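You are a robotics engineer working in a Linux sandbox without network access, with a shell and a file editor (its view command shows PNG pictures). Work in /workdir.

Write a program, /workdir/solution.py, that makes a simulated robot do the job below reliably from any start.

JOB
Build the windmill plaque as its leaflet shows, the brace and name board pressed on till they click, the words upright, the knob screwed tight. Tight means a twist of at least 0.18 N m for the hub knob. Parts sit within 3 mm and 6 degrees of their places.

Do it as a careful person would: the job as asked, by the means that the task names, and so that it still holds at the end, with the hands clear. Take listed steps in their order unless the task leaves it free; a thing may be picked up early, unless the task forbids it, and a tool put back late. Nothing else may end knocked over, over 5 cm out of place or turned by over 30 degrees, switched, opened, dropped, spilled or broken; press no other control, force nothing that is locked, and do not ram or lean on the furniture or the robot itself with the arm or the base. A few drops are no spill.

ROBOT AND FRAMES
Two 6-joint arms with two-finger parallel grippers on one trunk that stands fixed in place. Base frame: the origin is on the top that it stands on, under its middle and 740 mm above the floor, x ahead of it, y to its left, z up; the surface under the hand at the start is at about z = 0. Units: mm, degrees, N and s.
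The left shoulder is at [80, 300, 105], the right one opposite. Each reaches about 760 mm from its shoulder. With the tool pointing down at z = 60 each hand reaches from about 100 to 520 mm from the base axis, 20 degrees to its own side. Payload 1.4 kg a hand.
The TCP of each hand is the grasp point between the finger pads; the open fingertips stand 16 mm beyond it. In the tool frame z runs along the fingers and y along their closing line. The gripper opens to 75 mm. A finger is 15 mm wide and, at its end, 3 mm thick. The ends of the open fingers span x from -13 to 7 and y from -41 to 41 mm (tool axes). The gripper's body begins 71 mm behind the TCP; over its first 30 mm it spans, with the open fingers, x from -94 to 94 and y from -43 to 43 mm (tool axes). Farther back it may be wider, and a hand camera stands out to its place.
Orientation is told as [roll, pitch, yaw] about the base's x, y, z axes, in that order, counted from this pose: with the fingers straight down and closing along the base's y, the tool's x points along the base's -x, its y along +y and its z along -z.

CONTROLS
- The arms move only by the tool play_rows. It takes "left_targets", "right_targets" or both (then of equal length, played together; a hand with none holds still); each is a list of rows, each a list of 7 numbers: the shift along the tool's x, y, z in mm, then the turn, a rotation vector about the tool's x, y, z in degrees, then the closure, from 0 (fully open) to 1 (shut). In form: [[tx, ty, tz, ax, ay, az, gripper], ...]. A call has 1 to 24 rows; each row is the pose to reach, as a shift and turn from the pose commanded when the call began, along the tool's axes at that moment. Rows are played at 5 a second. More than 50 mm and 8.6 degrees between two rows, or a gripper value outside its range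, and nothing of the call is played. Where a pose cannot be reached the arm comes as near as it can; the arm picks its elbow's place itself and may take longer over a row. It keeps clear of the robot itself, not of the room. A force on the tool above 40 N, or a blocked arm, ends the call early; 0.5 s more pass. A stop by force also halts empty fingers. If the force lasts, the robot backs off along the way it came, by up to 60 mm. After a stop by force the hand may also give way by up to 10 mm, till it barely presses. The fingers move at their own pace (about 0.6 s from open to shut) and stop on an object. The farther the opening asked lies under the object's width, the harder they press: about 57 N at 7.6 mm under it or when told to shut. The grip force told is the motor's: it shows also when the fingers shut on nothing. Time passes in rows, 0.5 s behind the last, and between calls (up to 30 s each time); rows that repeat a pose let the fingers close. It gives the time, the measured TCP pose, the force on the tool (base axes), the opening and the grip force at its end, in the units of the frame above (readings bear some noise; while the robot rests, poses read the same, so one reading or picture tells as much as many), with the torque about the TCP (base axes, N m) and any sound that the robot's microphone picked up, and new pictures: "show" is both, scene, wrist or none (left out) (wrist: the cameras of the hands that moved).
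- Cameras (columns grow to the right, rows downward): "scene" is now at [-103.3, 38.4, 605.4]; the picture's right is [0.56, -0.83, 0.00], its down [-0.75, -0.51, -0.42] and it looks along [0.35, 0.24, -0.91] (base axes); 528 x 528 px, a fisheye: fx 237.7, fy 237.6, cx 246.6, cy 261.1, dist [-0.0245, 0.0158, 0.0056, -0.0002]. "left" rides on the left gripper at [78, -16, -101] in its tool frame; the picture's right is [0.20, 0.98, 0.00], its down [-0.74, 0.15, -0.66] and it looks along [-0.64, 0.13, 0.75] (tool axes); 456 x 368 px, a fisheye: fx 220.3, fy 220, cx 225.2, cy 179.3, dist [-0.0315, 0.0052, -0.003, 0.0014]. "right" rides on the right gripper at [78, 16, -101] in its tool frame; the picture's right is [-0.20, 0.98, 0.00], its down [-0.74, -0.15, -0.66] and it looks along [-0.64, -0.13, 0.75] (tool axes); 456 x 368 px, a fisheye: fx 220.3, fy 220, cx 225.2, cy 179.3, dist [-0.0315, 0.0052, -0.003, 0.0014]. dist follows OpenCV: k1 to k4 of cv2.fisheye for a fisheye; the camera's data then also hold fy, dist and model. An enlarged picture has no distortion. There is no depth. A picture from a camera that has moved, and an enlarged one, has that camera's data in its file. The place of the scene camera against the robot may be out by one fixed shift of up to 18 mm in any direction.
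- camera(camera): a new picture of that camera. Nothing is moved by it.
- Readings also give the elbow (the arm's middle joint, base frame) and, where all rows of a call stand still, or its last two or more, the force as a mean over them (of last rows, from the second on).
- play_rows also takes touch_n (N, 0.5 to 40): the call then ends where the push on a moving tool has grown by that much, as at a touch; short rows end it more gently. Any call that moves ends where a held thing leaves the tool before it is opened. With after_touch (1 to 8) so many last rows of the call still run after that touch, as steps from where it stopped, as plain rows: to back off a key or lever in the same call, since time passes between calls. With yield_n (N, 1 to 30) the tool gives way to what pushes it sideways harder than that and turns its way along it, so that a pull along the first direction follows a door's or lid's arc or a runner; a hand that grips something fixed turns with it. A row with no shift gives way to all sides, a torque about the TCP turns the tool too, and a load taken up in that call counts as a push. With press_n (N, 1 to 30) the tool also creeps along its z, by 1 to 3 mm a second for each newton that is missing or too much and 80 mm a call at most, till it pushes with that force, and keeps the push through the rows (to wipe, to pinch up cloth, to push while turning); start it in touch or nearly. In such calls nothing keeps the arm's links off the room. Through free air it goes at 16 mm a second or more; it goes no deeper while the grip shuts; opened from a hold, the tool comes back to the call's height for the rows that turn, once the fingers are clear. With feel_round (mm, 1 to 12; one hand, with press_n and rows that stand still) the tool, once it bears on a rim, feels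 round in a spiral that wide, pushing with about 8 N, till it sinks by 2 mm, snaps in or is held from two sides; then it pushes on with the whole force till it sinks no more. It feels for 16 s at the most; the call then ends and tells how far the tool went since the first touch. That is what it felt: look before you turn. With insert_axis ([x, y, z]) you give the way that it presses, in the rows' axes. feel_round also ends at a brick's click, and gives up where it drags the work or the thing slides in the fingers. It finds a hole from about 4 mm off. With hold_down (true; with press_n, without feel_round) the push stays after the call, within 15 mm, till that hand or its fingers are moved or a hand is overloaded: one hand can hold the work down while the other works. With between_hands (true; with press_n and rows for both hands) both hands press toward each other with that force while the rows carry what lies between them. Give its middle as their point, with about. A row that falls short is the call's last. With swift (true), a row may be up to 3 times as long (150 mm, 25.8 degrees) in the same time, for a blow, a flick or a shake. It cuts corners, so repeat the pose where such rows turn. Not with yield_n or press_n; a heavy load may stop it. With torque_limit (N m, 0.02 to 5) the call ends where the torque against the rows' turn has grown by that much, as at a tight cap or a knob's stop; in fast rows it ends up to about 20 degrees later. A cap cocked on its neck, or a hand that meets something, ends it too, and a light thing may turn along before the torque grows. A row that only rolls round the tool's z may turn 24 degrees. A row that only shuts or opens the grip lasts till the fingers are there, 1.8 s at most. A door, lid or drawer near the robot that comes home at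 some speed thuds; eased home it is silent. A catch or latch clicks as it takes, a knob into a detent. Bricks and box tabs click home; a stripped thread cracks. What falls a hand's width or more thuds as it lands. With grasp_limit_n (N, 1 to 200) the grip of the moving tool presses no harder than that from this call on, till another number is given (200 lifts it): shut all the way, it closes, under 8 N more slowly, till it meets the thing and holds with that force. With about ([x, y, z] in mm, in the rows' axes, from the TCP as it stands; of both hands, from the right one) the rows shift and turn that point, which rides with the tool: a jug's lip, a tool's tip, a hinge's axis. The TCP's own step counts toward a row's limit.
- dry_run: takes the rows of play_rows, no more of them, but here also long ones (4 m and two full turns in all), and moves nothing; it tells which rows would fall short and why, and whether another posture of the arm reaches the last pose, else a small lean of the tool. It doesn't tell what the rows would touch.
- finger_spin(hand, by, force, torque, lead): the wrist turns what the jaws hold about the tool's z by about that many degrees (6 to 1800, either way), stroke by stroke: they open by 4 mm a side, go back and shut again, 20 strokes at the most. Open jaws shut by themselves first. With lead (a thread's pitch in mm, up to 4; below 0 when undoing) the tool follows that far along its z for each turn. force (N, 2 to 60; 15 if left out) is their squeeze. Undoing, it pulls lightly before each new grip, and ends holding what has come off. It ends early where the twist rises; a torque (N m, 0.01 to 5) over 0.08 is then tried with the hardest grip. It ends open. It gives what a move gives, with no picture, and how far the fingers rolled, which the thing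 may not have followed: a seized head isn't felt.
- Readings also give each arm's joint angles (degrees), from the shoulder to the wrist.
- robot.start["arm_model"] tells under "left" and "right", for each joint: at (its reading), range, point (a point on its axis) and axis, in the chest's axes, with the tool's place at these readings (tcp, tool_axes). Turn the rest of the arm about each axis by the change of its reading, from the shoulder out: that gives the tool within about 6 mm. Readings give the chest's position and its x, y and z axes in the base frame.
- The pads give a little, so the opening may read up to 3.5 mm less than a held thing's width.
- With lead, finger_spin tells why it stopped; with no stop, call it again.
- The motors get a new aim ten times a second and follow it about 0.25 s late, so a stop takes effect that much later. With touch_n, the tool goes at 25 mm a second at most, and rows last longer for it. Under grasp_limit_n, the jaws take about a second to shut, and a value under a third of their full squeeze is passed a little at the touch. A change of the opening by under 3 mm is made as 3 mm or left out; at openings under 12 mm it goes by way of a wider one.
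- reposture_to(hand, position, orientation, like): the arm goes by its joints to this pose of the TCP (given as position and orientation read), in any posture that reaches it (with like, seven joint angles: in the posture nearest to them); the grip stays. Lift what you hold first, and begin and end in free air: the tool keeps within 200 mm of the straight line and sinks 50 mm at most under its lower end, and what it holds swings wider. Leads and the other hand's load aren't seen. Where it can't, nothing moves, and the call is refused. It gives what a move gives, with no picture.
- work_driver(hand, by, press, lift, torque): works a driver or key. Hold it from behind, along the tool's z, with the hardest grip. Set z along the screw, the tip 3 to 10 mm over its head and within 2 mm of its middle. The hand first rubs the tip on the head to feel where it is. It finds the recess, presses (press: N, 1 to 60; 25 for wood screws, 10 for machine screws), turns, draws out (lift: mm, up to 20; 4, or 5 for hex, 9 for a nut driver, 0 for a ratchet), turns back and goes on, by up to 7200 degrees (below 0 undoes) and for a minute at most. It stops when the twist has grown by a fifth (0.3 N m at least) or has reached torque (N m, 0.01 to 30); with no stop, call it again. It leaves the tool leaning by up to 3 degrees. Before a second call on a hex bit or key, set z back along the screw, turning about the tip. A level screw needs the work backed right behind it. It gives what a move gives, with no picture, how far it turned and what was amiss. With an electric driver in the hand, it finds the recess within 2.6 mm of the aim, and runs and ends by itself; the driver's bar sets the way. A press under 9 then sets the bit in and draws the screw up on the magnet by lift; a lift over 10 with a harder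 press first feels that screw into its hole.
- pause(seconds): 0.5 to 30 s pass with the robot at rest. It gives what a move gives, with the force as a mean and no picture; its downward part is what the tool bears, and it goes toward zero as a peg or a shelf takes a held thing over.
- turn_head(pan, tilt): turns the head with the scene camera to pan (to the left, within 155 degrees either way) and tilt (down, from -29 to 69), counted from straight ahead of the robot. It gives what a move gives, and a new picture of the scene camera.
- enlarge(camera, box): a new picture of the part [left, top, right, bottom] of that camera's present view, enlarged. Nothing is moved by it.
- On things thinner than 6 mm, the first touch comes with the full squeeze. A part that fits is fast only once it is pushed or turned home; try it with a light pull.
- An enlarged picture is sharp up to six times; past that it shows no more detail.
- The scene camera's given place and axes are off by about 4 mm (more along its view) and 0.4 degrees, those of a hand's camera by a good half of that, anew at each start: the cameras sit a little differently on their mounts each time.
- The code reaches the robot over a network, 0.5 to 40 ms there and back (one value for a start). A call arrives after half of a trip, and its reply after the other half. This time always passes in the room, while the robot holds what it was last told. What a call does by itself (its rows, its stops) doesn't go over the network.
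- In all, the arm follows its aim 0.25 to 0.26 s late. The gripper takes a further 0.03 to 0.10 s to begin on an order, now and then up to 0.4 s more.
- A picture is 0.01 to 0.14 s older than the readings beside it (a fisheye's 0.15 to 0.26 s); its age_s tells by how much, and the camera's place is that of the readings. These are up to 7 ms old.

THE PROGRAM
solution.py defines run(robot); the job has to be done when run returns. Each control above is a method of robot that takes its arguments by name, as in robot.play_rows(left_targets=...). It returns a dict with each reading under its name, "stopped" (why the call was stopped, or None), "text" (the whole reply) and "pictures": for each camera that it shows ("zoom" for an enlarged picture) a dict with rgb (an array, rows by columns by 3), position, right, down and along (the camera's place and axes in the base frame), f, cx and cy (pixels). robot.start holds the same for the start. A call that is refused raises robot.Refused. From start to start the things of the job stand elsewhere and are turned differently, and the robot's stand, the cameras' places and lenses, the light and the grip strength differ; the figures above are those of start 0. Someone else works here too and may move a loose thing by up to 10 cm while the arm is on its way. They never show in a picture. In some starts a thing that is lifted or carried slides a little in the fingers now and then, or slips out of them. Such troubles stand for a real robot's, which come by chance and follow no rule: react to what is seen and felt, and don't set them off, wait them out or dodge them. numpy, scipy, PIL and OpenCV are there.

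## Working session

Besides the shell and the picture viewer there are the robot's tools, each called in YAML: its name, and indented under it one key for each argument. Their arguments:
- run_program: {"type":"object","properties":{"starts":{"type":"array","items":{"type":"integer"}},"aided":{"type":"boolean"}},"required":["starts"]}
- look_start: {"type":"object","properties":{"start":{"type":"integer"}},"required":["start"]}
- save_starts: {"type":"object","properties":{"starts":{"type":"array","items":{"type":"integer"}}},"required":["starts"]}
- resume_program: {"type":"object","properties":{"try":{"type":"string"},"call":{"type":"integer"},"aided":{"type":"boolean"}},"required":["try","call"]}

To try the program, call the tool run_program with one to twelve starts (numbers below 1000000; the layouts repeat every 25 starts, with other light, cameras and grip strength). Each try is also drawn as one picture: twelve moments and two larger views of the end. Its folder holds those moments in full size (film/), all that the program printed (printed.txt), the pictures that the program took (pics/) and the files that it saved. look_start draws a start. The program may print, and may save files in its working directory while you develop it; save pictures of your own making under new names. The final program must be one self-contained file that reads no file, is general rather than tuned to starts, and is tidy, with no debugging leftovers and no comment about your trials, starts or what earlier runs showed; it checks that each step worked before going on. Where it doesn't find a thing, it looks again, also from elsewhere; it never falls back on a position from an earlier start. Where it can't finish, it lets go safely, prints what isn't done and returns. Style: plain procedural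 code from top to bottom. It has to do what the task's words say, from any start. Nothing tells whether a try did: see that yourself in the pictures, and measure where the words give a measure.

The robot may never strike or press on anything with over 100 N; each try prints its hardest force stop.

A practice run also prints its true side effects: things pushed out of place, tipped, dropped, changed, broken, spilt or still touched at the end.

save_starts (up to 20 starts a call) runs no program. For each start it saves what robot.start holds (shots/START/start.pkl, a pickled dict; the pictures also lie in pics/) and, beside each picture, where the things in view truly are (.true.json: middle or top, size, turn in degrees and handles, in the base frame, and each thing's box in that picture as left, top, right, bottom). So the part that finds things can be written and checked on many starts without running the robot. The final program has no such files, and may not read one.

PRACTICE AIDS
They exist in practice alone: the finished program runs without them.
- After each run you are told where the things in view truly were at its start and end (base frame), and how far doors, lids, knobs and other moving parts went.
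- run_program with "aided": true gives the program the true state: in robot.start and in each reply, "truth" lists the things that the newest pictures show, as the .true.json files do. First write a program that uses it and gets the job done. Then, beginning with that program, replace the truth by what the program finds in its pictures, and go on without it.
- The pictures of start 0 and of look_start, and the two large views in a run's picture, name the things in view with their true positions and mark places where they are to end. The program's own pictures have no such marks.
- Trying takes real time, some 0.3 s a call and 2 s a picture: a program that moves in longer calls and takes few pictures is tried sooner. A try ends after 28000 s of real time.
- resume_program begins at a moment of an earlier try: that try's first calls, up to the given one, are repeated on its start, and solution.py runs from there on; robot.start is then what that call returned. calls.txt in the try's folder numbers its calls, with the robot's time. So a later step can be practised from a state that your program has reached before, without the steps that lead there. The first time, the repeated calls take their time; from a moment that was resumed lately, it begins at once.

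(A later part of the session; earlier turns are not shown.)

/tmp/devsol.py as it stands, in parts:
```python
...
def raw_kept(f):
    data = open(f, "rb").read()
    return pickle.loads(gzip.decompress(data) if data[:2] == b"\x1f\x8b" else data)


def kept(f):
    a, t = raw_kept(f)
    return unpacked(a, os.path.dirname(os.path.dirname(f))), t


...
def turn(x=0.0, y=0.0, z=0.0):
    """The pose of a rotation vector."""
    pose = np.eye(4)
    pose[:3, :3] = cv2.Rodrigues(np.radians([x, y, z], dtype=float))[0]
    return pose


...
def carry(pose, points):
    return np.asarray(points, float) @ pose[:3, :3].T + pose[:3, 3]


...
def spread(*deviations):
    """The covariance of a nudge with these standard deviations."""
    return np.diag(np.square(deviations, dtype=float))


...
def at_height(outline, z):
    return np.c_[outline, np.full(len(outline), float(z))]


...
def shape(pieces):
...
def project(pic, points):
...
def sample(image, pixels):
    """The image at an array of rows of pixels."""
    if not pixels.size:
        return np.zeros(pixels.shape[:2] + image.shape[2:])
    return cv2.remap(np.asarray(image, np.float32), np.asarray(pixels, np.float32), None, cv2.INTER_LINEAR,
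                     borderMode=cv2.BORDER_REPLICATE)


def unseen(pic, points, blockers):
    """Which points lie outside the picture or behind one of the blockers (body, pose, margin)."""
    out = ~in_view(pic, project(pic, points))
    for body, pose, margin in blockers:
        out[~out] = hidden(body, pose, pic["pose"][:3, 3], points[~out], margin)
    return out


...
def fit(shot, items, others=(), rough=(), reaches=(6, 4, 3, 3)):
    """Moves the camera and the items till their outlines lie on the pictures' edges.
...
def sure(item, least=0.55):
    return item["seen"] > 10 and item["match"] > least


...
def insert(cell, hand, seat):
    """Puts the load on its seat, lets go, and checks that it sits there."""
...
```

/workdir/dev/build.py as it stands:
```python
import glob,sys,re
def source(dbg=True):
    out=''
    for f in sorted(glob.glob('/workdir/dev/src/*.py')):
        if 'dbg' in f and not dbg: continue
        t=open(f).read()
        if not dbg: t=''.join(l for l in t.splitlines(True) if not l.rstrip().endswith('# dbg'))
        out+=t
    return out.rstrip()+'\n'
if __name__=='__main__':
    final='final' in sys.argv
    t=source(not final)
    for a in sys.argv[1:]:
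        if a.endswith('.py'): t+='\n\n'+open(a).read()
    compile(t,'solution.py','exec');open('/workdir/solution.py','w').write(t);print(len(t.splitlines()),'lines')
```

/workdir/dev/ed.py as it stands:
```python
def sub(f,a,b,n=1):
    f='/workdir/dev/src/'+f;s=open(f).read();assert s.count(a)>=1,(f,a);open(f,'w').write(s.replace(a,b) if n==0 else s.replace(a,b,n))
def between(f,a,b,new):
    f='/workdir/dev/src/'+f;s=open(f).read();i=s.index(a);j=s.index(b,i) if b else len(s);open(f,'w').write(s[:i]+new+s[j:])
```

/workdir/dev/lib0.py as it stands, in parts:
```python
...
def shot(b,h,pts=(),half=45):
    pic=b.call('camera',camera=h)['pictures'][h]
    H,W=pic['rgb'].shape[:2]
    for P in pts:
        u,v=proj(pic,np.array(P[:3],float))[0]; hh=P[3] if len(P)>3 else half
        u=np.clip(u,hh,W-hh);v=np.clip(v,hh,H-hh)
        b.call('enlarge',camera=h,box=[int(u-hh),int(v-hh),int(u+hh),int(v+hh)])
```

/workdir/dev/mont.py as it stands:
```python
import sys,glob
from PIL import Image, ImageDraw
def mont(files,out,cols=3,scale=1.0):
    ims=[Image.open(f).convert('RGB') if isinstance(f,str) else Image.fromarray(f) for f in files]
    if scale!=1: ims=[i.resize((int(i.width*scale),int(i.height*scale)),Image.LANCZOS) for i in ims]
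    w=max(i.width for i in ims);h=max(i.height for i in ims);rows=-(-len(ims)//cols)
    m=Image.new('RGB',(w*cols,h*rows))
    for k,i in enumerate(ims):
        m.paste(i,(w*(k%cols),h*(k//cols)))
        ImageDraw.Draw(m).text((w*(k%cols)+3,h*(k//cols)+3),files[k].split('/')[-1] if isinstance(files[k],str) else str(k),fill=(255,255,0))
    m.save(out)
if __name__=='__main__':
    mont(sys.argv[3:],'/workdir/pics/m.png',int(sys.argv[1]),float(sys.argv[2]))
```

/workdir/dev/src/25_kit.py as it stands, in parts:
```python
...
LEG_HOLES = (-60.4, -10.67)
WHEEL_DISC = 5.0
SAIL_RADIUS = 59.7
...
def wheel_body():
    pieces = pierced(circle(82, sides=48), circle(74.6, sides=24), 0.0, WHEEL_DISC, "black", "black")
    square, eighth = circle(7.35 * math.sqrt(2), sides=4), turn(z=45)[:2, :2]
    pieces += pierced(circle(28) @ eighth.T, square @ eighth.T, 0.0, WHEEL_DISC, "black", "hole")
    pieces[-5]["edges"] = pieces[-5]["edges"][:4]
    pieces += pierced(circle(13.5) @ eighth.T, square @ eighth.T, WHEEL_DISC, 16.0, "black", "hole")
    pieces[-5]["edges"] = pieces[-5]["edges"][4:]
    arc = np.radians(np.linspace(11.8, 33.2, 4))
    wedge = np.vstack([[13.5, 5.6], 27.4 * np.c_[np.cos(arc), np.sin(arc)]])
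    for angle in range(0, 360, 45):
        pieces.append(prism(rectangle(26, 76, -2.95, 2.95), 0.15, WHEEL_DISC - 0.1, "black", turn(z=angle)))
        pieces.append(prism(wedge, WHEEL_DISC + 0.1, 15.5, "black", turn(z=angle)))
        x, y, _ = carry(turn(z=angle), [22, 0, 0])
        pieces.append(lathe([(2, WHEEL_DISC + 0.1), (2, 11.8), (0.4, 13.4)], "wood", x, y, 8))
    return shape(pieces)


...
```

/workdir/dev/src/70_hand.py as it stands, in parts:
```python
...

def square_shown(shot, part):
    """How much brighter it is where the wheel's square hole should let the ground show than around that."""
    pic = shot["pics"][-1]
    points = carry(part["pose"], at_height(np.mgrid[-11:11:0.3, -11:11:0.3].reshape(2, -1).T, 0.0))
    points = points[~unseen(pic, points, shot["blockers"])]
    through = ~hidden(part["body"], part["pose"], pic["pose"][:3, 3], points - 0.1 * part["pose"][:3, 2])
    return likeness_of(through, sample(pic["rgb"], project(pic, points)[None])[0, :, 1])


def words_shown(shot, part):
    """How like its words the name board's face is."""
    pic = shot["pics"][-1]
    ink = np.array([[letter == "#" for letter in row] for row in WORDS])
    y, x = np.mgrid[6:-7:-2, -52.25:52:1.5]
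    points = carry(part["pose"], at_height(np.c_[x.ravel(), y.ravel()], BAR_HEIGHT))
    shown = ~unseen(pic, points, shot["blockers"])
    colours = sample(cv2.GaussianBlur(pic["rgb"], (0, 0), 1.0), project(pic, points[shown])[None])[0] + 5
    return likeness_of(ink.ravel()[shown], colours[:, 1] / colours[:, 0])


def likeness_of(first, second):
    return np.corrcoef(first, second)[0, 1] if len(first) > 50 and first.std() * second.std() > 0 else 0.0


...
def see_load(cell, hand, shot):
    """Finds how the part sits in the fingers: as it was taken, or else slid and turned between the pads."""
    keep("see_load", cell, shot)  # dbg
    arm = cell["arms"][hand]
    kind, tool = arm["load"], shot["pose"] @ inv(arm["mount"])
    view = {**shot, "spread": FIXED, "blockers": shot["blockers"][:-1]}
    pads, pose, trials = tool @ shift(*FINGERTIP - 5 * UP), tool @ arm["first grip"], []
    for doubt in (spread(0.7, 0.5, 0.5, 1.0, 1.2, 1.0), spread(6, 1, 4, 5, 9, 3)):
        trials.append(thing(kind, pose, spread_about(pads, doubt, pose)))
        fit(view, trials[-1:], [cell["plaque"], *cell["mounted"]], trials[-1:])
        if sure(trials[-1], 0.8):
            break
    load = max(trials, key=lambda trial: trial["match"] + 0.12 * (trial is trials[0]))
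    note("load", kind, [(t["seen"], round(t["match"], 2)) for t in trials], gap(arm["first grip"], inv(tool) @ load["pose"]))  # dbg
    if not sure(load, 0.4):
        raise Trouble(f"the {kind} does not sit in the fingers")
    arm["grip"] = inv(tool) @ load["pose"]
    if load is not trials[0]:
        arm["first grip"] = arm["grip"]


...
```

```bash
cd /workdir; cat dev/src/80_task.py; cat dev/x/scan.py; cat dev/lg dev/env.py dev/ed.py
```

```text
# ---------------------------------------------------------------- building

# How far above its seat each kind first meets what it goes on.
LEAD = {"leg": PEG_TOP, "brace": PEG_TOP - BAR_HEIGHT, "name board": PEG_TOP - BAR_HEIGHT,
        "wheel": SCREW_TOP - HUB_TOP, "red sail": 11.0, "silver sail": 11.0, "cover": 23.0, "knob": 12.5}
POST_HEIGHT = 16.0


def leg_seat(side):
    way = UPPER_PEG - LOWER_PEG
    yaw = side * math.degrees(math.atan2(way[1], way[0]))
    return shift(LOWER_PEG[0], side * LOWER_PEG[1]) @ turn(z=yaw) @ shift(-LEG_HOLES[0])


def sail_seat(angle):
    return shift(HUB_X, 0, HUB_TOP + WHEEL_DISC) @ turn(z=angle) @ shift(SAIL_RADIUS)


# The leaflet's steps: the kind, and for each part of it the seats that it may take, in the plaque's axes.
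STEPS = [("leg", [[leg_seat(1)], [leg_seat(-1)]]),
         ("brace", [[shift(UPPER_PEG[0], 0, BAR_HEIGHT) @ turn(z=yaw) for yaw in (90, -90)]]),
         ("name board", [[shift(LOWER_PEG[0], 0, BAR_HEIGHT) @ turn(z=-90)]]),
         ("wheel", [[shift(HUB_X, 0, HUB_TOP) @ turn(z=yaw) for yaw in range(0, 360, 90)]]),
         ("red sail", [[sail_seat(angle)] for angle in range(0, 360, 90)]),
         ("silver sail", [[sail_seat(angle)] for angle in range(45, 360, 90)]),
         ("cover", [[shift(HUB_X, 0, 47.0) @ turn(z=yaw) for yaw in range(0, 360, 60)]]),
         ("knob", [[shift(HUB_X, 0, 57.5) @ turn(z=yaw) for yaw in range(0, 360, 60)]])]
FOCUS = {"leg": [[-75, 0, 0], [0, 0, 0]], "brace": [[-45, 0, 0], [45, 0, 0]], "name board": [[-65, 0, 0], [65, 0, 0]],
         "wheel": [[-30, -30, 0], [30, 30, 0], [30, -30, 0], [-30, 30, 0]],
         "red sail": [[-80, 0, 0], [45, 0, 0]], "silver sail": [[-80, 0, 0], [45, 0, 0]],
         "cover": [[-30, -30, 0], [30, 30, 0], [30, -30, 0], [-30, 30, 0]], "knob": [[0, 0, -20], [0, 0, 30]]}


def seat_pose(cell, kind, seat):
    """Where a seat is; those of the sails go with the wheel, which has some play on its post."""
    pose = cell["plaque"]["pose"]
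    if "sail" in kind:
        wheel = next(part for part in cell["mounted"] if part["kind"] == "wheel")
        pose = wheel["pose"] @ inv(wheel["seat"])
    return pose @ seat


def refit_mounted(cell, shot, part, doubt):
    """Fits a mounted part anew; gives how far it is off its seat."""
    trial = {**part, "spread": doubt}
    fit({**shot, "spread": FIXED}, [trial], [cell["plaque"], *(other for other in cell["mounted"] if other is not part)], [trial])
    if sure(trial):
        part.update(pose=trial["pose"], sits=inv(cell["plaque"]["pose"]) @ trial["pose"])
    part.update(seen=trial["seen"], match=trial["match"])
    return gap(seat_pose(cell, part["kind"], part["seat"]), part["pose"])


def sight(cell, hand, seat):
    """Looks at the load and its seat; gives the tool's pose at which the load is home."""
    arm, kind = cell["arms"][hand], cell["arms"][hand]["load"]
    check_held(cell, hand)
    poses = tool_now(cell, hand) @ arm["grip"], seat_pose(cell, kind, seat)
    shot = look(cell, hand, np.vstack([carry(pose, FOCUS[kind]) for pose in poses]))
    see_load(cell, hand, shot)
    for wheel in cell["mounted"] if "sail" in kind else ():
        if wheel["kind"] == "wheel":
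            wheel["pose"] = cell["plaque"]["pose"] @ wheel["seat"] @ turn(z=heading(inv(wheel["seat"]) @ wheel["sits"]))
            off = refit_mounted(cell, shot, wheel, spread(0.6, 0.6, 0.5, 0.1, 0.1, 0.8))
            note("wheel", off, wheel["seen"], wheel["match"])  # dbg
    note("off seat", gap(seat_pose(cell, kind, seat), shot["pose"] @ inv(arm["mount"]) @ arm["grip"]))  # dbg
    return seat_pose(cell, kind, seat) @ inv(arm["grip"])


def load_off(cell, hand, home):
    """How far the load is from where it is with the tool at home."""
    grip = cell["arms"][hand]["grip"]
    return (tool_now(cell, hand) @ grip - home @ grip)[:3, 3]


def lower(cell, hand, home, start, end):
    """Lowers the load step by step between two heights over its seat, and stops where it bears on something."""
    for height in np.linspace(start, end, math.ceil((start - end) / 6) + 1)[1:]:
        reply = glide(cell, hand, shift(z=height) @ home, 3.0, 0.0)
        note("down", height, load_off(cell, hand, home), reply[hand + "_force"], cell["heard"])  # dbg
        if reply["stopped"] or load_off(cell, hand, home)[2] > height + 6:
            return


def feel_for_seat(cell, hand, seat, home, entry, depth=0.0):
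    """Tries the likeliest places, one after the other, till the load sinks onto its seat.

    A picture tells least along the line of sight, so the tries spread that way first.
    """
    ray = unit(home[:3, 3] - (home @ cell["arms"][hand]["mount"])[:3, 3])[:2]
    places = np.mgrid[-6:6.1:0.5, -6:6.1:0.5].reshape(2, -1).T
    doubt = np.linalg.inv(0.5 * np.eye(2) + 3 * np.outer(ray, ray))
    chances = (1 + ((places @ doubt) * places).sum(axis=1) / 4) ** -3.0
    catches = expit((1.3 - cdist(places, places)) / 0.25)
    for _ in range(12):
        glide(cell, hand, shift(z=entry + 5) @ home, 8.0)
        home = sight(cell, hand, seat)
        aimed = shift(*places[np.argmax(catches @ chances)]) @ home
        settle(cell, hand, shift(z=entry + 3) @ aimed, 0.9)
        tried = load_off(cell, hand, home)[:2]
        note("try", (aimed - home)[:2, 3], tried)  # dbg
        lower(cell, hand, aimed, entry + 3, depth - 3)
        home = sight(cell, hand, seat)
        if load_off(cell, hand, home)[2] < depth + 3.5:
            return home
        chances *= 1 - 0.8 * catches[np.argmin(np.linalg.norm(places - tried, axis=1))]
        glide(cell, hand, shift(z=entry + 5 - load_off(cell, hand, home)[2]) @ tool_now(cell, hand), 5.0, 0.0)
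    raise Trouble(f"the {cell['arms'][hand]['load']} does not go onto its seat")


def press_home(cell, hand):
    """Presses the load down, a little harder each time, till it has clicked."""
    tool = tool_now(cell, hand)
    for depth in range(6, 25, 3):
        clicked = "snap" in cell["heard"]
        reply = glide(cell, hand, shift(z=-depth) @ tool, 3.0, 0.0)
        note("press", depth, load_off(cell, hand, tool), reply[hand + "_force"], cell["heard"])  # dbg
        if clicked or reply["stopped"]:
            break
    if "snap" not in cell["heard"]:
        raise Trouble(f"the {cell['arms'][hand]['load']} does not click")


def insert(cell, hand, seat):
    """Puts the load on its seat, lets go, and checks that it sits there."""
    arm, kind = cell["arms"][hand], cell["arms"][hand]["load"]
    entry = LEAD[kind]
    travel(cell, hand, leaning_out(arm, shift(z=entry + 22) @ seat_pose(cell, kind, seat) @ inv(arm["grip"])))
    home = sight(cell, hand, seat)
    keep("insert", cell, hand, seat)  # dbg
    if kind == "knob": raise SystemError("knob")  # dbg
    if kind == "wheel":
        settle(cell, hand, shift(z=entry + 4) @ home, 1.5)
        home, entry = sight(cell, hand, seat), POST_HEIGHT
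        settle(cell, hand, shift(z=LEAD[kind] + 2) @ home)
        lower(cell, hand, home, LEAD[kind] + 2, LEAD[kind] - 10)
    cell["heard"] = ""
    feel_for_seat(cell, hand, seat, home, entry)
    if kind in ("brace", "name board"):
        press_home(cell, hand)
    part = {**thing(kind, seat_pose(cell, kind, seat), FIXED), "seat": seat}
    part["sits"] = inv(cell["plaque"]["pose"]) @ part["pose"]
    cell["mounted"].append(part)
    let_go(cell, hand)
    shot = look(cell, hand, corners_of(part))
    keep("verify", cell, shot, part)  # dbg
    off = refit_mounted(cell, shot, part, spread(1.5, 1.5, 1.0, 2, 2, 2))
    note("verify", kind, part["seen"], part["match"], off)  # dbg
    if "snap" not in cell["heard"] and not (sure(part) and np.abs(off / [2.5, 2.5, 2.5, 3.5, 3.5, 4.5]).max() < 1):
        cell["mounted"].pop()
        cell["loose"].append({**part, "merit": 0.0, "sharp": 0.0})
        raise Trouble(f"the {kind} does not sit right")


def choose(cell, kind, seats):
    """The part to take next, the hand, the grip, and the seat or else the spot to take it to."""
    plans = []
    parts = [part for part in cell["loose"] if part["kind"] == kind]
    for part in parts:
        cost, hand, grip, seat = direct_plan(cell, part, seats)
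        if kind == "knob" and on_a_step(cell, kind, part["pose"], 0.0):
            cost = math.inf
        plans.append((cost - 6 * ("examined" in part) - 8 * ("relayed" in part), part, hand, grip, seat, None))
    for part in parts:
        if min(plan[0] for plan in plans) > 15:
            cost, hand, grip, spot = relay_plan(cell, part, seats)
            plans.append((cost + 12 - 6 * ("examined" in part) + 20 * ("relayed" in part), part, hand, grip, None, spot))
    plan = min(plans, key=lambda plan: plan[0])
    note("plan", kind, [round(p[0], 1) for p in plans], plan[1]["pose"][:3, 3], plan[2], "relay" if plan[4] is None else "direct")  # dbg
    if not math.isfinite(plan[0]):
        strike(cell, *parts)
        raise Trouble(f"no hand gets at the {kind}")
    return plan[1:]


def advance(cell, kind, seats):
    """Takes one step towards filling one of the seats with a part of this kind."""
    keep("advance", cell)  # dbg
    hunt(cell, kind)
    part, hand, grip, seat, spot = choose(cell, kind, seats)
    arm = cell["arms"][hand]
    arm["closure"] = 0.0
    cell["failed"][hand] += 4
    travel(cell, hand, over(arm, part["pose"] @ inv(grip)))
    if "examined" not in part:
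        examine(cell, hand, part)
    else:
        pick(cell, hand, part, grip)
        if seat is None:
            put_down(cell, hand, spot)
        else:
            insert(cell, hand, seat)
            cell["failed"] = dict.fromkeys(HANDS, 0.0)
            return
    cell["failed"][hand] -= 4


def open_places(cell):
    """The kind and the seats of each place that is still to be filled, in the leaflet's order."""
    taken = [part["seat"] for part in cell["mounted"]]
    return [(kind, seats) for kind, places in STEPS for seats in places
            if not any(np.array_equal(seat, other) for seat in seats for other in taken)]


def new_cell(robot):
    cell = {"robot": robot, "reading": robot.start, "gains": {name: np.ones(3) for name in (*HANDS, "scene")},
            "mounted": [], "loose": [], "arms": {}, "unseen": {paint: 1.0 for paint in ("black", "red", "white")},
            "heard": "", "upset": False, "failed": dict.fromkeys(HANDS, 0.0)}
    for hand in HANDS:
        tool = told_tool(robot.start, hand)
        camera = picture(robot.start["pictures"][hand], cell["gains"][hand])["pose"]
        cell["arms"][hand] = {"hand": hand, "error": np.zeros(len(ERROR_SIZES)), "spread": np.diag(ERROR_SIZES ** 2),
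                              "mount": inv(tool) @ camera, "mount spread": spread(2.5, 2.5, 2.5, 0.25, 0.25, 0.25),
                              "looked from": tool, "aim": tool, "closure": 0.0, "load": None, "resting": False,
                              "knows its way": False}
    return cell


def next_move(cell):
    """Does what comes next: clearing up after trouble, getting to know the table, or a step of the leaflet."""
    strangers = [hand for hand in HANDS if not cell["arms"][hand]["knows its way"]]
    if cell["upset"]:
        for hand in HANDS:
            recover(cell, hand)
        cell["upset"] = False
    elif "plaque" not in cell:
        survey(cell)
    elif strangers:
        get_bearings(cell, strangers[0])
    else:
        places = open_places(cell)
        advance(cell, places[0][0], [seat for kind, seats in places if kind == places[0][0] for seat in seats])


def build(cell):
    troubles = []
    while open_places(cell) and troubles.count(len(cell["mounted"])) < 12:
        try:
            next_move(cell)
        except (Trouble, cell["robot"].Refused, np.linalg.LinAlgError) as trouble:
            note("TROUBLE", trouble)  # dbg
            troubles.append(len(cell["mounted"]))
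            cell["upset"] = True


def run(robot):
    cell = new_cell(robot)
    try:  # dbg
        build(cell)
    except SystemError: return  # dbg
    for hand in HANDS:
        rest(cell, hand)
def run(robot):
    cell, hand, seat = thaw(robot, "016_start2", 101, "insert")
    arm = cell["arms"][hand]
    home = sight(cell, hand, seat)
    for dx, dy in [(0, 0), (0, -1), (0, 1), (0, 2), (0, 3), (-1, 1), (1, 1), (-2, 1), (2, 1), (1.5, -0.5), (-1.5, 2.5), (-2.5, 1), (2.5, 1), (0, -1.5), (0, 3.5)]:
        glide(cell, hand, shift(z=13) @ home, 5.0)
        home = sight(cell, hand, seat)
        h = shift(dx, dy) @ home
        settle(cell, hand, shift(z=11) @ h, 0.9)
        up = load_off(cell, hand, home)
        reply = glide(cell, hand, shift(z=3.0) @ h, 3.0, 0.0)
        first = load_off(cell, hand, home); out = []
        for r in (1.5, 2.5, 3.5):
            if load_off(cell, hand, home)[2] < 4.6: break
            ring = [told_for(arm, shift(x, y, 3.0) @ h) for x, y in [*circle(r, sides=8), (r, 0), (0, 0), (0, 0)]]
            reply = play(cell, hand, ring, 0.0)
            out.append(round(float(load_off(cell, hand, home)[2]), 1))
        note("scan", dx, dy, up[:2], first, out, reply[hand + "_force"], cell["heard"])
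        glide(cell, hand, shift(z=12) @ h, 5.0, 0.0)
#!/bin/bash
# lg RUN FROM TO [pattern]
python3 - "$@" <<'P'
import sys,re
r,a,b=sys.argv[1],int(sys.argv[2]),int(sys.argv[3]);pat=sys.argv[4] if len(sys.argv)>4 else None
for l in open(f'/workdir/runs/{r}/log.txt'):
    m=re.match(r'\[(\d+)\] (.*)',l)
    if not m or not a<=int(m[1])<=b: continue
    if (re.search(pat,m[2]) if pat else not re.match('guess|fitted|lag |register|route|camera',m[2])):
        print(re.sub(r'np\.\w+\(([^)]*)\)',r'\1',re.sub(r' +',' ',l.rstrip())).replace('[ ','[')[:210])
P
import sys,pickle,time,glob,os,copy
sys.path.insert(0,'/workdir/dev')
import build
open('/tmp/devsol.py','w').write(build.source())
exec(compile(build.source(),'/tmp/devsol.py','exec'))
from mont import mont
np.set_printoptions(suppress=True,precision=2,linewidth=170)
def overlay(pic,items,up=1,blockers=(),gam=1):
    im=cv2.resize(np.clip(255*(pic['rgb']/255)**gam,0,255).astype(np.uint8),None,fx=up,fy=up,interpolation=cv2.INTER_CUBIC)
    for it in items:
        body,pose=(it['body'],it['pose']) if isinstance(it,dict) else it[:2]
        o=outline(pic,body,pose,blockers,spacing=3/up)
        for u,v in (o['pixels']+.5)*up-.5: im[min(int(round(v)),im.shape[0]-1),min(int(round(u)),im.shape[1]-1)]=(255,255,0) if not(isinstance(it,dict) and it.get('rides')) else (0,255,255)
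    return im
def paintpic(pic):
    p=pic['paints'];im=np.zeros(pic['rgb'].shape)+[200,160,90]
    for k,c in dict(green=[0,140,0],red=[255,0,0],black=[0,0,0],white=[255,255,255]).items(): im+=p[k][...,None]*(np.array(c)-[200,160,90])
    return np.clip(im,0,255).astype(np.uint8)
def repic(p,gains=None):
    q={k:p[k] for k in('focal','centre','dist','pose')};q['rgb']=p['rgb'].astype(np.float32);q['paints']=paints(q['rgb'],np.ones(3) if gains is None else gains);return q
def sub(f,a,b,n=1):
    f='/workdir/dev/src/'+f;s=open(f).read();assert s.count(a)>=1,(f,a);open(f,'w').write(s.replace(a,b) if n==0 else s.replace(a,b,n))
def between(f,a,b,new):
    f='/workdir/dev/src/'+f;s=open(f).read();i=s.index(a);j=s.index(b,i) if b else len(s);open(f,'w').write(s[:i]+new+s[j:])
```

```bash
cd /workdir; ls runs; cat dev/v1.py; cat dev/rp.py; for r in runs/01[0-6]*; do grep -H "facing wheel" $r/log.txt 2>/dev/null | head -20; done
```

```text
009_start0
009_start10
009_start11
009_start12
009_start15
009_start16
009_start19
009_start2
009_start3
009_start4
009_start6
009_start8
010_start0
010_start10
010_start3
010_start8
011_start1
011_start2
012_start1
013_start1
016_start1
016_start2
017_start2
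from env import *
# v1.py RUN name calls...   : overlay of kept shots
run=sys.argv[1];ims=[]
for c in sys.argv[2:]:
    if not c.isdigit(): continue
    fs=[f for f in sorted(glob.glob(f'../runs/{run}/keep/{int(c):04d}_*')) if any(k in f for k in('see_load','verify','examine'))]
    a,_=kept(fs[-1]);cell,shot=a[:2];h=shot['hand'];arm=cell['arms'][h]
    items=[cell['plaque'],*cell['mounted']];bl=shot['blockers']
    if 'see_load' in fs[-1]:
        see_load(cell,h,shot);items.append(thing(arm['load'],shot['pose']@inv(arm['mount'])@arm['grip'],FIXED));bl=bl[:-1]
    else: items.append(a[2])
    for pic in shot['pics'][::-1][:2 if '-w' in sys.argv else 1]:
        im=pic['rgb'].copy() if '-r' not in sys.argv else None
        g=0.6
        im=np.clip(255*(pic['rgb']/255)**g,0,255).astype(np.uint8);up=1.5;im=cv2.resize(im,None,fx=up,fy=up,interpolation=cv2.INTER_CUBIC)
        for it in items if '-r' not in sys.argv else []:
            o=outline(pic,it['body'],it['pose'],bl+[(x['body'],x['pose'],.2) for x in items if x is not it],4)
            for u,v in (o['pixels']+.5)*up-.5: cv2.circle(im,(int(round(u)),int(round(v))),0,(0,255,255) if it is items[-1] else (255,255,0),-1)
        cv2.putText(im,c,(5,20),0,.7,(255,0,255),2);ims.append(im)
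H=max(i.shape[0] for i in ims);W=max(i.shape[1] for i in ims);n=min(3,len(ims));ims+=[np.zeros((1,1,3),np.uint8)]*(-len(ims)%n)
ims=[np.pad(i,((0,H-i.shape[0]),(0,W-i.shape[1]),(0,0))) for i in ims]
cv2.imwrite('/workdir/pics/m.png',np.vstack([np.hstack(ims[i:i+n]) for i in range(0,len(ims),n)])[...,::-1])
import pickle,sys
def replies(run):
    f=open(f'/workdir/runs/{run}/replies.pkl','rb');out={}
    while True:
        try: n,c,a,r=pickle.load(f);out[n]=(c,a,r)
        except EOFError: return out
if __name__=='__main__':
    R=replies(sys.argv[1])
    for n in sys.argv[2:]:
        c,a,r=R[int(n)];print('---',n,c,{k:(v if not isinstance(v,list) else [round(x,1) for x in v[-1]] if isinstance(v[-1],list) else v) for k,v in a.items()},[k for k in r if not k.startswith(('left','right','chest','head'))]);print('\n'.join(l for l in r['text'].splitlines() if not l.startswith(('chest','head'))))
runs/012_start1/log.txt:[192] facing wheel [(np.float64(6.101210160688921), np.int64(55)), (np.float64(6.8962827410016745), np.int64(56))]
runs/016_start1/log.txt:[201] facing wheel 0.28 0.38
runs/016_start1/log.txt:[205] facing wheel 0.24 0.07
runs/016_start1/log.txt:[209] facing wheel 0.00 0.00
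runs/016_start2/log.txt:[229] facing wheel 0.00 0.00
runs/016_start2/log.txt:[233] facing wheel 0.00 0.00
runs/016_start2/log.txt:[239] facing wheel 0.00 0.00
runs/016_start2/log.txt:[245] facing wheel 0.00 0.00
runs/016_start2/log.txt:[251] facing wheel 0.00 0.00
runs/016_start2/log.txt:[257] facing wheel 0.00 0.00
runs/016_start2/log.txt:[263] facing wheel 0.00 0.00
runs/016_start2/log.txt:[269] facing wheel 0.00 0.00
runs/016_start2/log.txt:[275] facing wheel 0.00 0.00
runs/016_start2/log.txt:[281] facing wheel 0.00 0.00
runs/016_start2/log.txt:[287] facing wheel 0.00 0.00
runs/016_start2/log.txt:[293] facing wheel 0.00 0.00
runs/016_start2/log.txt:[299] facing wheel 0.00 0.00
```

```bash
. /workdir/dev/rc; cat > w1.py <<'E'
from env import *
ims=[]
def top(shot,part,z=16,s=0.2):
    pic=shot['pics'][-1]
    g=np.mgrid[-16:16:s,-16:16:s]
    pts=carry(part['pose'],at_height(g.reshape(2,-1).T,z))
    im=sample(pic['rgb'],project(pic,pts).reshape(g.shape[1],g.shape[2],2))
    hid=unseen(pic,pts,shot['blockers']).reshape(g.shape[1:])
    im=255*(im/255)**.5
    im[hid]*=[1,.5,.5]
    return im.astype(np.uint8)
for f in sorted(glob.glob('../runs/01[0-6]*/keep/*examine*')):
    a,_=raw_kept(f)
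    if a[2]['kind']!='wheel': continue
    (cell,shot,part),_=kept(f)
    part['spread']=spread(2,2,.15,.1,.1,2)
    seen={**shot,'pics':[dict(p) for p in shot['pics']]}
    try: fit(seen,[part],[cell['plaque'],*cell['mounted']],[part])
    except Exception as e: print(f,e);continue
    im=top(seen,part);cv2.putText(im,f.split('/')[2][:3]+f.split('/')[2][-1]+' '+os.path.basename(f)[:4],(2,12),0,.4,(255,255,0));ims.append(im)
    print(f,part['match'],len(ims))
    if len(ims)>=16: break
ims+=[0*ims[0]]*(-len(ims)%6)
cv2.imwrite('../pics/m.png',np.vstack([np.hstack(ims[i:i+6]) for i in range(0,len(ims),6)])[...,::-1])
E
python3 w1.py
```

```text
../runs/012_start1/keep/0192_0085_examine.pkl 0.8530515797421301 1
../runs/012_start1/keep/0196_0088_examine.pkl 0.852250528755997 2
../runs/016_start1/keep/0201_0096_examine.pkl 0.8590087135954277 3
../runs/016_start1/keep/0205_0100_examine.pkl 0.8490354958165877 4
../runs/016_start1/keep/0209_0102_examine.pkl 0.840245238218801 5
../runs/016_start2/keep/0229_0115_examine.pkl 0.864445840041453 6
../runs/016_start2/keep/0233_0119_examine.pkl 0.8210158961211244 7
../runs/016_start2/keep/0239_0122_examine.pkl 0.8526685866288924 8
../runs/016_start2/keep/0245_0125_examine.pkl 0.8720994810365094 9
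../runs/016_start2/keep/0251_0128_examine.pkl 0.8469134195744189 10
../runs/016_start2/keep/0257_0131_examine.pkl 0.8755989868988674 11
../runs/016_start2/keep/0263_0134_examine.pkl 0.8736579410276977 12
../runs/016_start2/keep/0269_0137_examine.pkl 0.8719714850560046 13
../runs/016_start2/keep/0275_0140_examine.pkl 0.8756708406980429 14
../runs/016_start2/keep/0281_0143_examine.pkl 0.8733343754537819 15
../runs/016_start2/keep/0287_0146_examine.pkl 0.8729663081738699 16
```

View /workdir/pics/m.png

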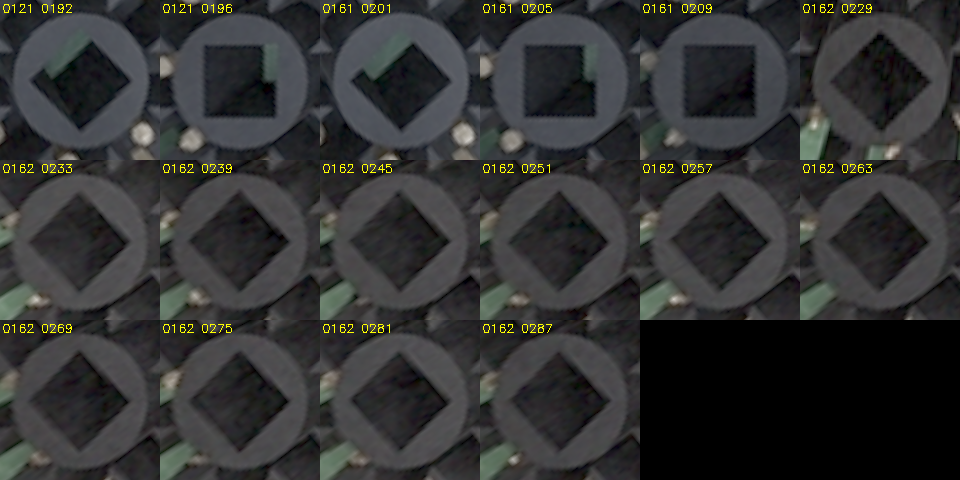

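```bash
. /workdir/dev/rc; cat > /tmp/e.py <<'E'
import sys; sys.path.insert(0,'/workdir/dev')
from ed import *
between('70_hand.py','def square_shown','def words_shown','''def square_shown(shot, part):
    """How much the wheel's boss differs from its own colour just where its square hole should be."""
    pic = shot["pics"][-1]
    grid = np.mgrid[-13:13:0.3, -13:13:0.3].reshape(2, -1).T
    points = carry(part["pose"], at_height(grid, BOSS_TOP))
    radius = np.where(unseen(pic, points, shot["blockers"]), 0.0, np.linalg.norm(grid, axis=1))
    colours = sample(pic["rgb"], project(pic, points)[None])[0]
    face, ring = (11 < radius) & (radius < 12.7), (7.5 < radius) & (radius < 10.2)
    if face.sum() < 50:
        return 0.0
    own = np.median(colours[face], axis=0)
    difference = np.minimum(np.linalg.norm(colours[ring] - own, axis=1), 0.6 * np.linalg.norm(own))
    return likeness_of(np.abs(grid[ring]).max(axis=1) < 7.35, difference)


''')
sub('25_kit.py','WHEEL_DISC = 5.0','WHEEL_DISC, BOSS_TOP = 5.0, 16.0')
sub('25_kit.py','WHEEL_DISC, 16.0, "black", "hole")','WHEEL_DISC, BOSS_TOP, "black", "hole")')
sub('70_hand.py','''    if not sure(load, 0.4):
        raise''','''    if trials[0]["seen"] < 30 and not sure(trials[0], 0.7):
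        return
    if not sure(load, 0.4):
        raise''')
E
python3 /tmp/e.py; cat >> w1.py <<'E'
for f in sorted(glob.glob('../runs/01[0-6]*/keep/*examine*'))[:400]:
    a,_=raw_kept(f)
    if a[2]['kind']!='wheel': continue
    (cell,shot,part),_=kept(f)
    part['spread']=spread(2,2,.15,.1,.1,2)
    seen={**shot,'pics':[dict(p) for p in shot['pics']]}
    fit(seen,[part],[cell['plaque'],*cell['mounted']],[part])
    print(f[8:35],round(square_shown(seen,part),2),round(square_shown(seen,{**part,'pose':part['pose']@turn(z=45)}),2))
E
python3 w1.py | tail -19; ./lg 016_start1 230 700 'load |TROUBLE|try|verify' | head -120
```

```text
../runs/016_start2/keep/0287_0146_examine.pkl 0.8729663081738699 16
012_start1/keep/0192_0085_e -0.18 0.78
012_start1/keep/0196_0088_e 0.83 -0.17
016_start1/keep/0201_0096_e -0.18 0.77
016_start1/keep/0205_0100_e 0.85 -0.18
016_start1/keep/0209_0102_e 0.87 -0.18
016_start2/keep/0229_0115_e -0.22 0.88
016_start2/keep/0233_0119_e -0.2 0.87
016_start2/keep/0239_0122_e -0.19 0.91
016_start2/keep/0245_0125_e -0.17 0.92
016_start2/keep/0251_0128_e -0.16 0.9
016_start2/keep/0257_0131_e -0.16 0.91
016_start2/keep/0263_0134_e -0.17 0.91
016_start2/keep/0269_0137_e -0.17 0.92
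016_start2/keep/0275_0140_e -0.19 0.91
016_start2/keep/0281_0143_e -0.19 0.92
016_start2/keep/0287_0146_e -0.18 0.92
016_start2/keep/0293_0149_e -0.16 0.92
016_start2/keep/0299_0152_e -0.17 0.91
[235] load wheel [(1137, 0.77), (1140, 0.77)] [-0.15 -0.22 -0.97 0.25 0.01 -0.01]
[241] verify wheel 1139 0.80 [-0.52 0.51 1.07 -0.16 -0.05 -0.11]
[258] load red sail [(51, 0.9)] [-0.44 0.15 0.07 -0.2 0.33 0.06]
[261] load red sail [(42, 0.74), (40, 0.81)] [-0.45 -0.16 -0.23 0.1 -0.39 0.28]
[263] try [0. 0.] [0.23 0.6 ]
[268] load red sail [(5, 0.91), (6, 0.91)] [-0.11 0.02 0.02 -0.04 0.23 0.01]
[268] TROUBLE the red sail does not sit in the fingers
[271] load red sail [(20, 0.87)] [-0.23 -0.11 -0.03 0.04 0.07 -0.05]
[293] load red sail [(49, 0.81)] [-0.94 0.02 -0.08 -0.13 0.39 0.21]
[296] load red sail [(36, 0.75), (36, 0.75)] [-0.64 -0.07 -0.08 0.13 0.34 0.22]
[298] try [0. 0.] [0.74 -0.19]
[303] load red sail [(2, 0.85), (2, 0.83)] [-0.01 -0. -0.03 0.02 -0.1 -0. ]
[303] TROUBLE the red sail does not sit in the fingers
[306] load red sail [(20, 0.72), (19, 0.93)] [-1.48 -0.31 0.24 0.54 -0.01 0. ]
[329] load red sail [(44, 0.75), (44, 0.9)] [-0.78 0.41 -0.91 -0.53 0.74 0.31]
[332] load red sail [(36, 0.79), (35, 0.81)] [0.3 -0.18 -0.21 0.11 -0.88 -0.01]
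[334] try [0. 0.] [0.24 -0.44]
[339] load red sail [(3, 0.81), (3, 0.82)] [0.36 0.01 -0.12 0.02 -0.58 -0.11]
[339] TROUBLE the red sail does not sit in the fingers
[342] load red sail [(19, 0.87)] [0.2 -0.18 0.01 0.01 -0.03 -0.2 ]
[364] load red sail [(43, 0.82)] [-0.61 0.21 0.08 -0.12 0.76 0.06]
[367] load red sail [(27, 0.71), (28, 0.72)] [-0.44 -0.07 -0.18 0.11 -0.12 0.18]
[369] try [0. 0.] [0.15 -0.1 ]
[374] load red sail [(2, 0.75), (3, 0.81)] [-0.19 -0.01 0. -0.04 0.27 -0.03]
[374] TROUBLE the red sail does not sit in the fingers
[377] load red sail [(19, 0.83)] [-0.37 -0.1 -0.05 0.04 0.16 -0.07]
[399] load red sail [(45, 0.83)] [-1.24 -0.02 -0.39 -0.02 -0.2 0.32]
[402] load red sail [(36, 0.76), (35, 0.77)] [-0.92 -0.11 -0.2 -0.01 0.28 0.41]
[404] try [0. 0.] [-0.46 -0.13]
[409] load red sail [(3, 0.85), (3, 0.87)] [-0.19 -0.04 -0.21 0.05 -0.4 -0. ]
[409] TROUBLE the red sail does not sit in the fingers
[412] load red sail [(20, 0.68), (18, 0.92)] [-1.04 -0.46 0.15 1.03 0.98 0.05]
[435] load red sail [(48, 0.83)] [-0.44 0.09 0.09 0.08 0.34 0.25]
[438] load red sail [(35, 0.71), (35, 0.71)] [-0.08 0.19 0. -0.17 0.11 0.3 ]
[442] try [0. 0.] [0.96 -0.34]
[447] load red sail [(4, 0.67), (8, 0.94)] [1.02 -0.48 -1.14 0.84 0.86 -0.81]
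[447] TROUBLE the red sail does not sit in the fingers
[450] load red sail [(20, 0.85)] [-0.29 -0.06 0.03 0.1 0.26 0.03]
[475] load red sail [(45, 0.79), (44, 0.89)] [-1.16 -0.01 -0.24 -0.09 0.19 0.14]
[478] load red sail [(37, 0.76), (36, 0.78)] [-0.91 -0.18 -0.18 0.07 0.37 0.26]
[479] try [0. 0.] [-0.39 0.01]
[484] load red sail [(3, 0.89), (3, 0.81)] [-0.33 -0.04 -0.16 0.03 -0.12 0.04]
[484] TROUBLE the red sail does not sit in the fingers
[487] load red sail [(20, 0.68), (18, 0.9)] [-1.49 -0.45 -0.48 1.04 -0.19 -0.1 ]
[509] load red sail [(47, 0.87)] [-0.9 0.07 -0.13 -0.11 0.13 0.33]
[512] load red sail [(39, 0.75), (38, 0.8)] [-0.63 0.01 -0.09 -0.05 0.26 0.36]
[514] try [0. 0.] [0.62 -0.41]
[519] load red sail [(3, 0.75), (4, 0.81)] [-0.53 0.02 -0.11 -0.01 0.27 0.07]
[519] TROUBLE the red sail does not sit in the fingers
[522] load red sail [(21, 0.75), (21, 0.9)] [-1.14 -0.43 0.75 0.87 0.6 0.02]
[544] load red sail [(43, 0.82)] [-1.11 0.2 -0.2 -0.07 0.38 -0.16]
[547] load red sail [(34, 0.71), (31, 0.7)] [-0.66 0.09 -0.15 -0.02 0.28 0.04]
[548] try [0. 0.] [0.02 0.39]
[553] load red sail [(20, 0.63), (22, 0.77)] [0.99 -0.33 1.73 0.38 7.32 0.3 ]
[557] load red sail [(18, 0.66), (22, 0.64)] [-0.11 -0.03 -0.07 0.07 -0.09 -0.03]
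[558] try [1. -0.5] [1.14 -0.94]
[563] load red sail [(5, 0.72), (5, 0.4)] [0.17 0.03 0.18 -0.05 0.34 0.01]
[563] TROUBLE the red sail does not sit in the fingers
[566] load red sail [(18, 0.84)] [-0.2 -0.06 0. 0.07 0.17 -0.07]
[588] load red sail [(45, 0.9)] [-1.1 0.03 -0.17 0.13 0.47 0.25]
[591] load red sail [(34, 0.75), (39, 0.79)] [-0.72 0.05 -0.22 0.11 -0.01 0.16]
[592] try [0. 0.] [0.07 0.11]
[597] load red sail [(1, 1.0), (3, 0.87)] [-0.68 -0.07 -0.27 0. 0.01 0.06]
[597] TROUBLE the red sail does not sit in the fingers
[600] load red sail [(18, 0.78), (19, 0.93)] [-1.02 -0.37 0.12 0.79 0.59 0.01]
[622] load red sail [(45, 0.72), (44, 0.91)] [-1.62 -0.39 -0.91 1.56 0.62 0.14]
[625] load red sail [(32, 0.76), (33, 0.8)] [0.41 -0.02 -0.12 -0.27 -0.6 0.13]
[629] try [0. 0.] [1.24 0.04]
[634] load red sail [(4, 0.67), (7, 0.75)] [0.25 0.04 -0.09 0. -0.43 -0.08]
[634] TROUBLE the red sail does not sit in the fingers
[637] load red sail [(19, 0.91)] [0.2 -0.13 0.02 -0.01 -0.01 -0.15]
[659] load red sail [(44, 0.68), (42, 0.88)] [-1.01 -0.54 -0.37 1.72 1.24 0.62]
[662] load red sail [(31, 0.8)] [0.25 0.02 -0.14 -0.33 -0.6 0.22]
[666] try [0. 0.] [0.98 -0.97]
[670] load red sail [(36, 0.68), (43, 0.75)] [0.26 -0.06 -0.22 -0.33 -0.77 0.14]
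[674] load red sail [(38, 0.77), (38, 0.81)] [0.44 0.12 -0.08 -0.34 -0.51 0.05]
[676] try [-0.5 0. ] [-0.87 -0.36]
[681] load red sail [(2, 0.94), (13, 0.76)] [0.25 0.01 -0.06 0.01 -0.31 -0.12]
[681] TROUBLE the red sail does not sit in the fingers
```

```bash
. /workdir/dev/rc; python3 v1.py 016_start1 261 268 -w
```

```text
(no output)
```

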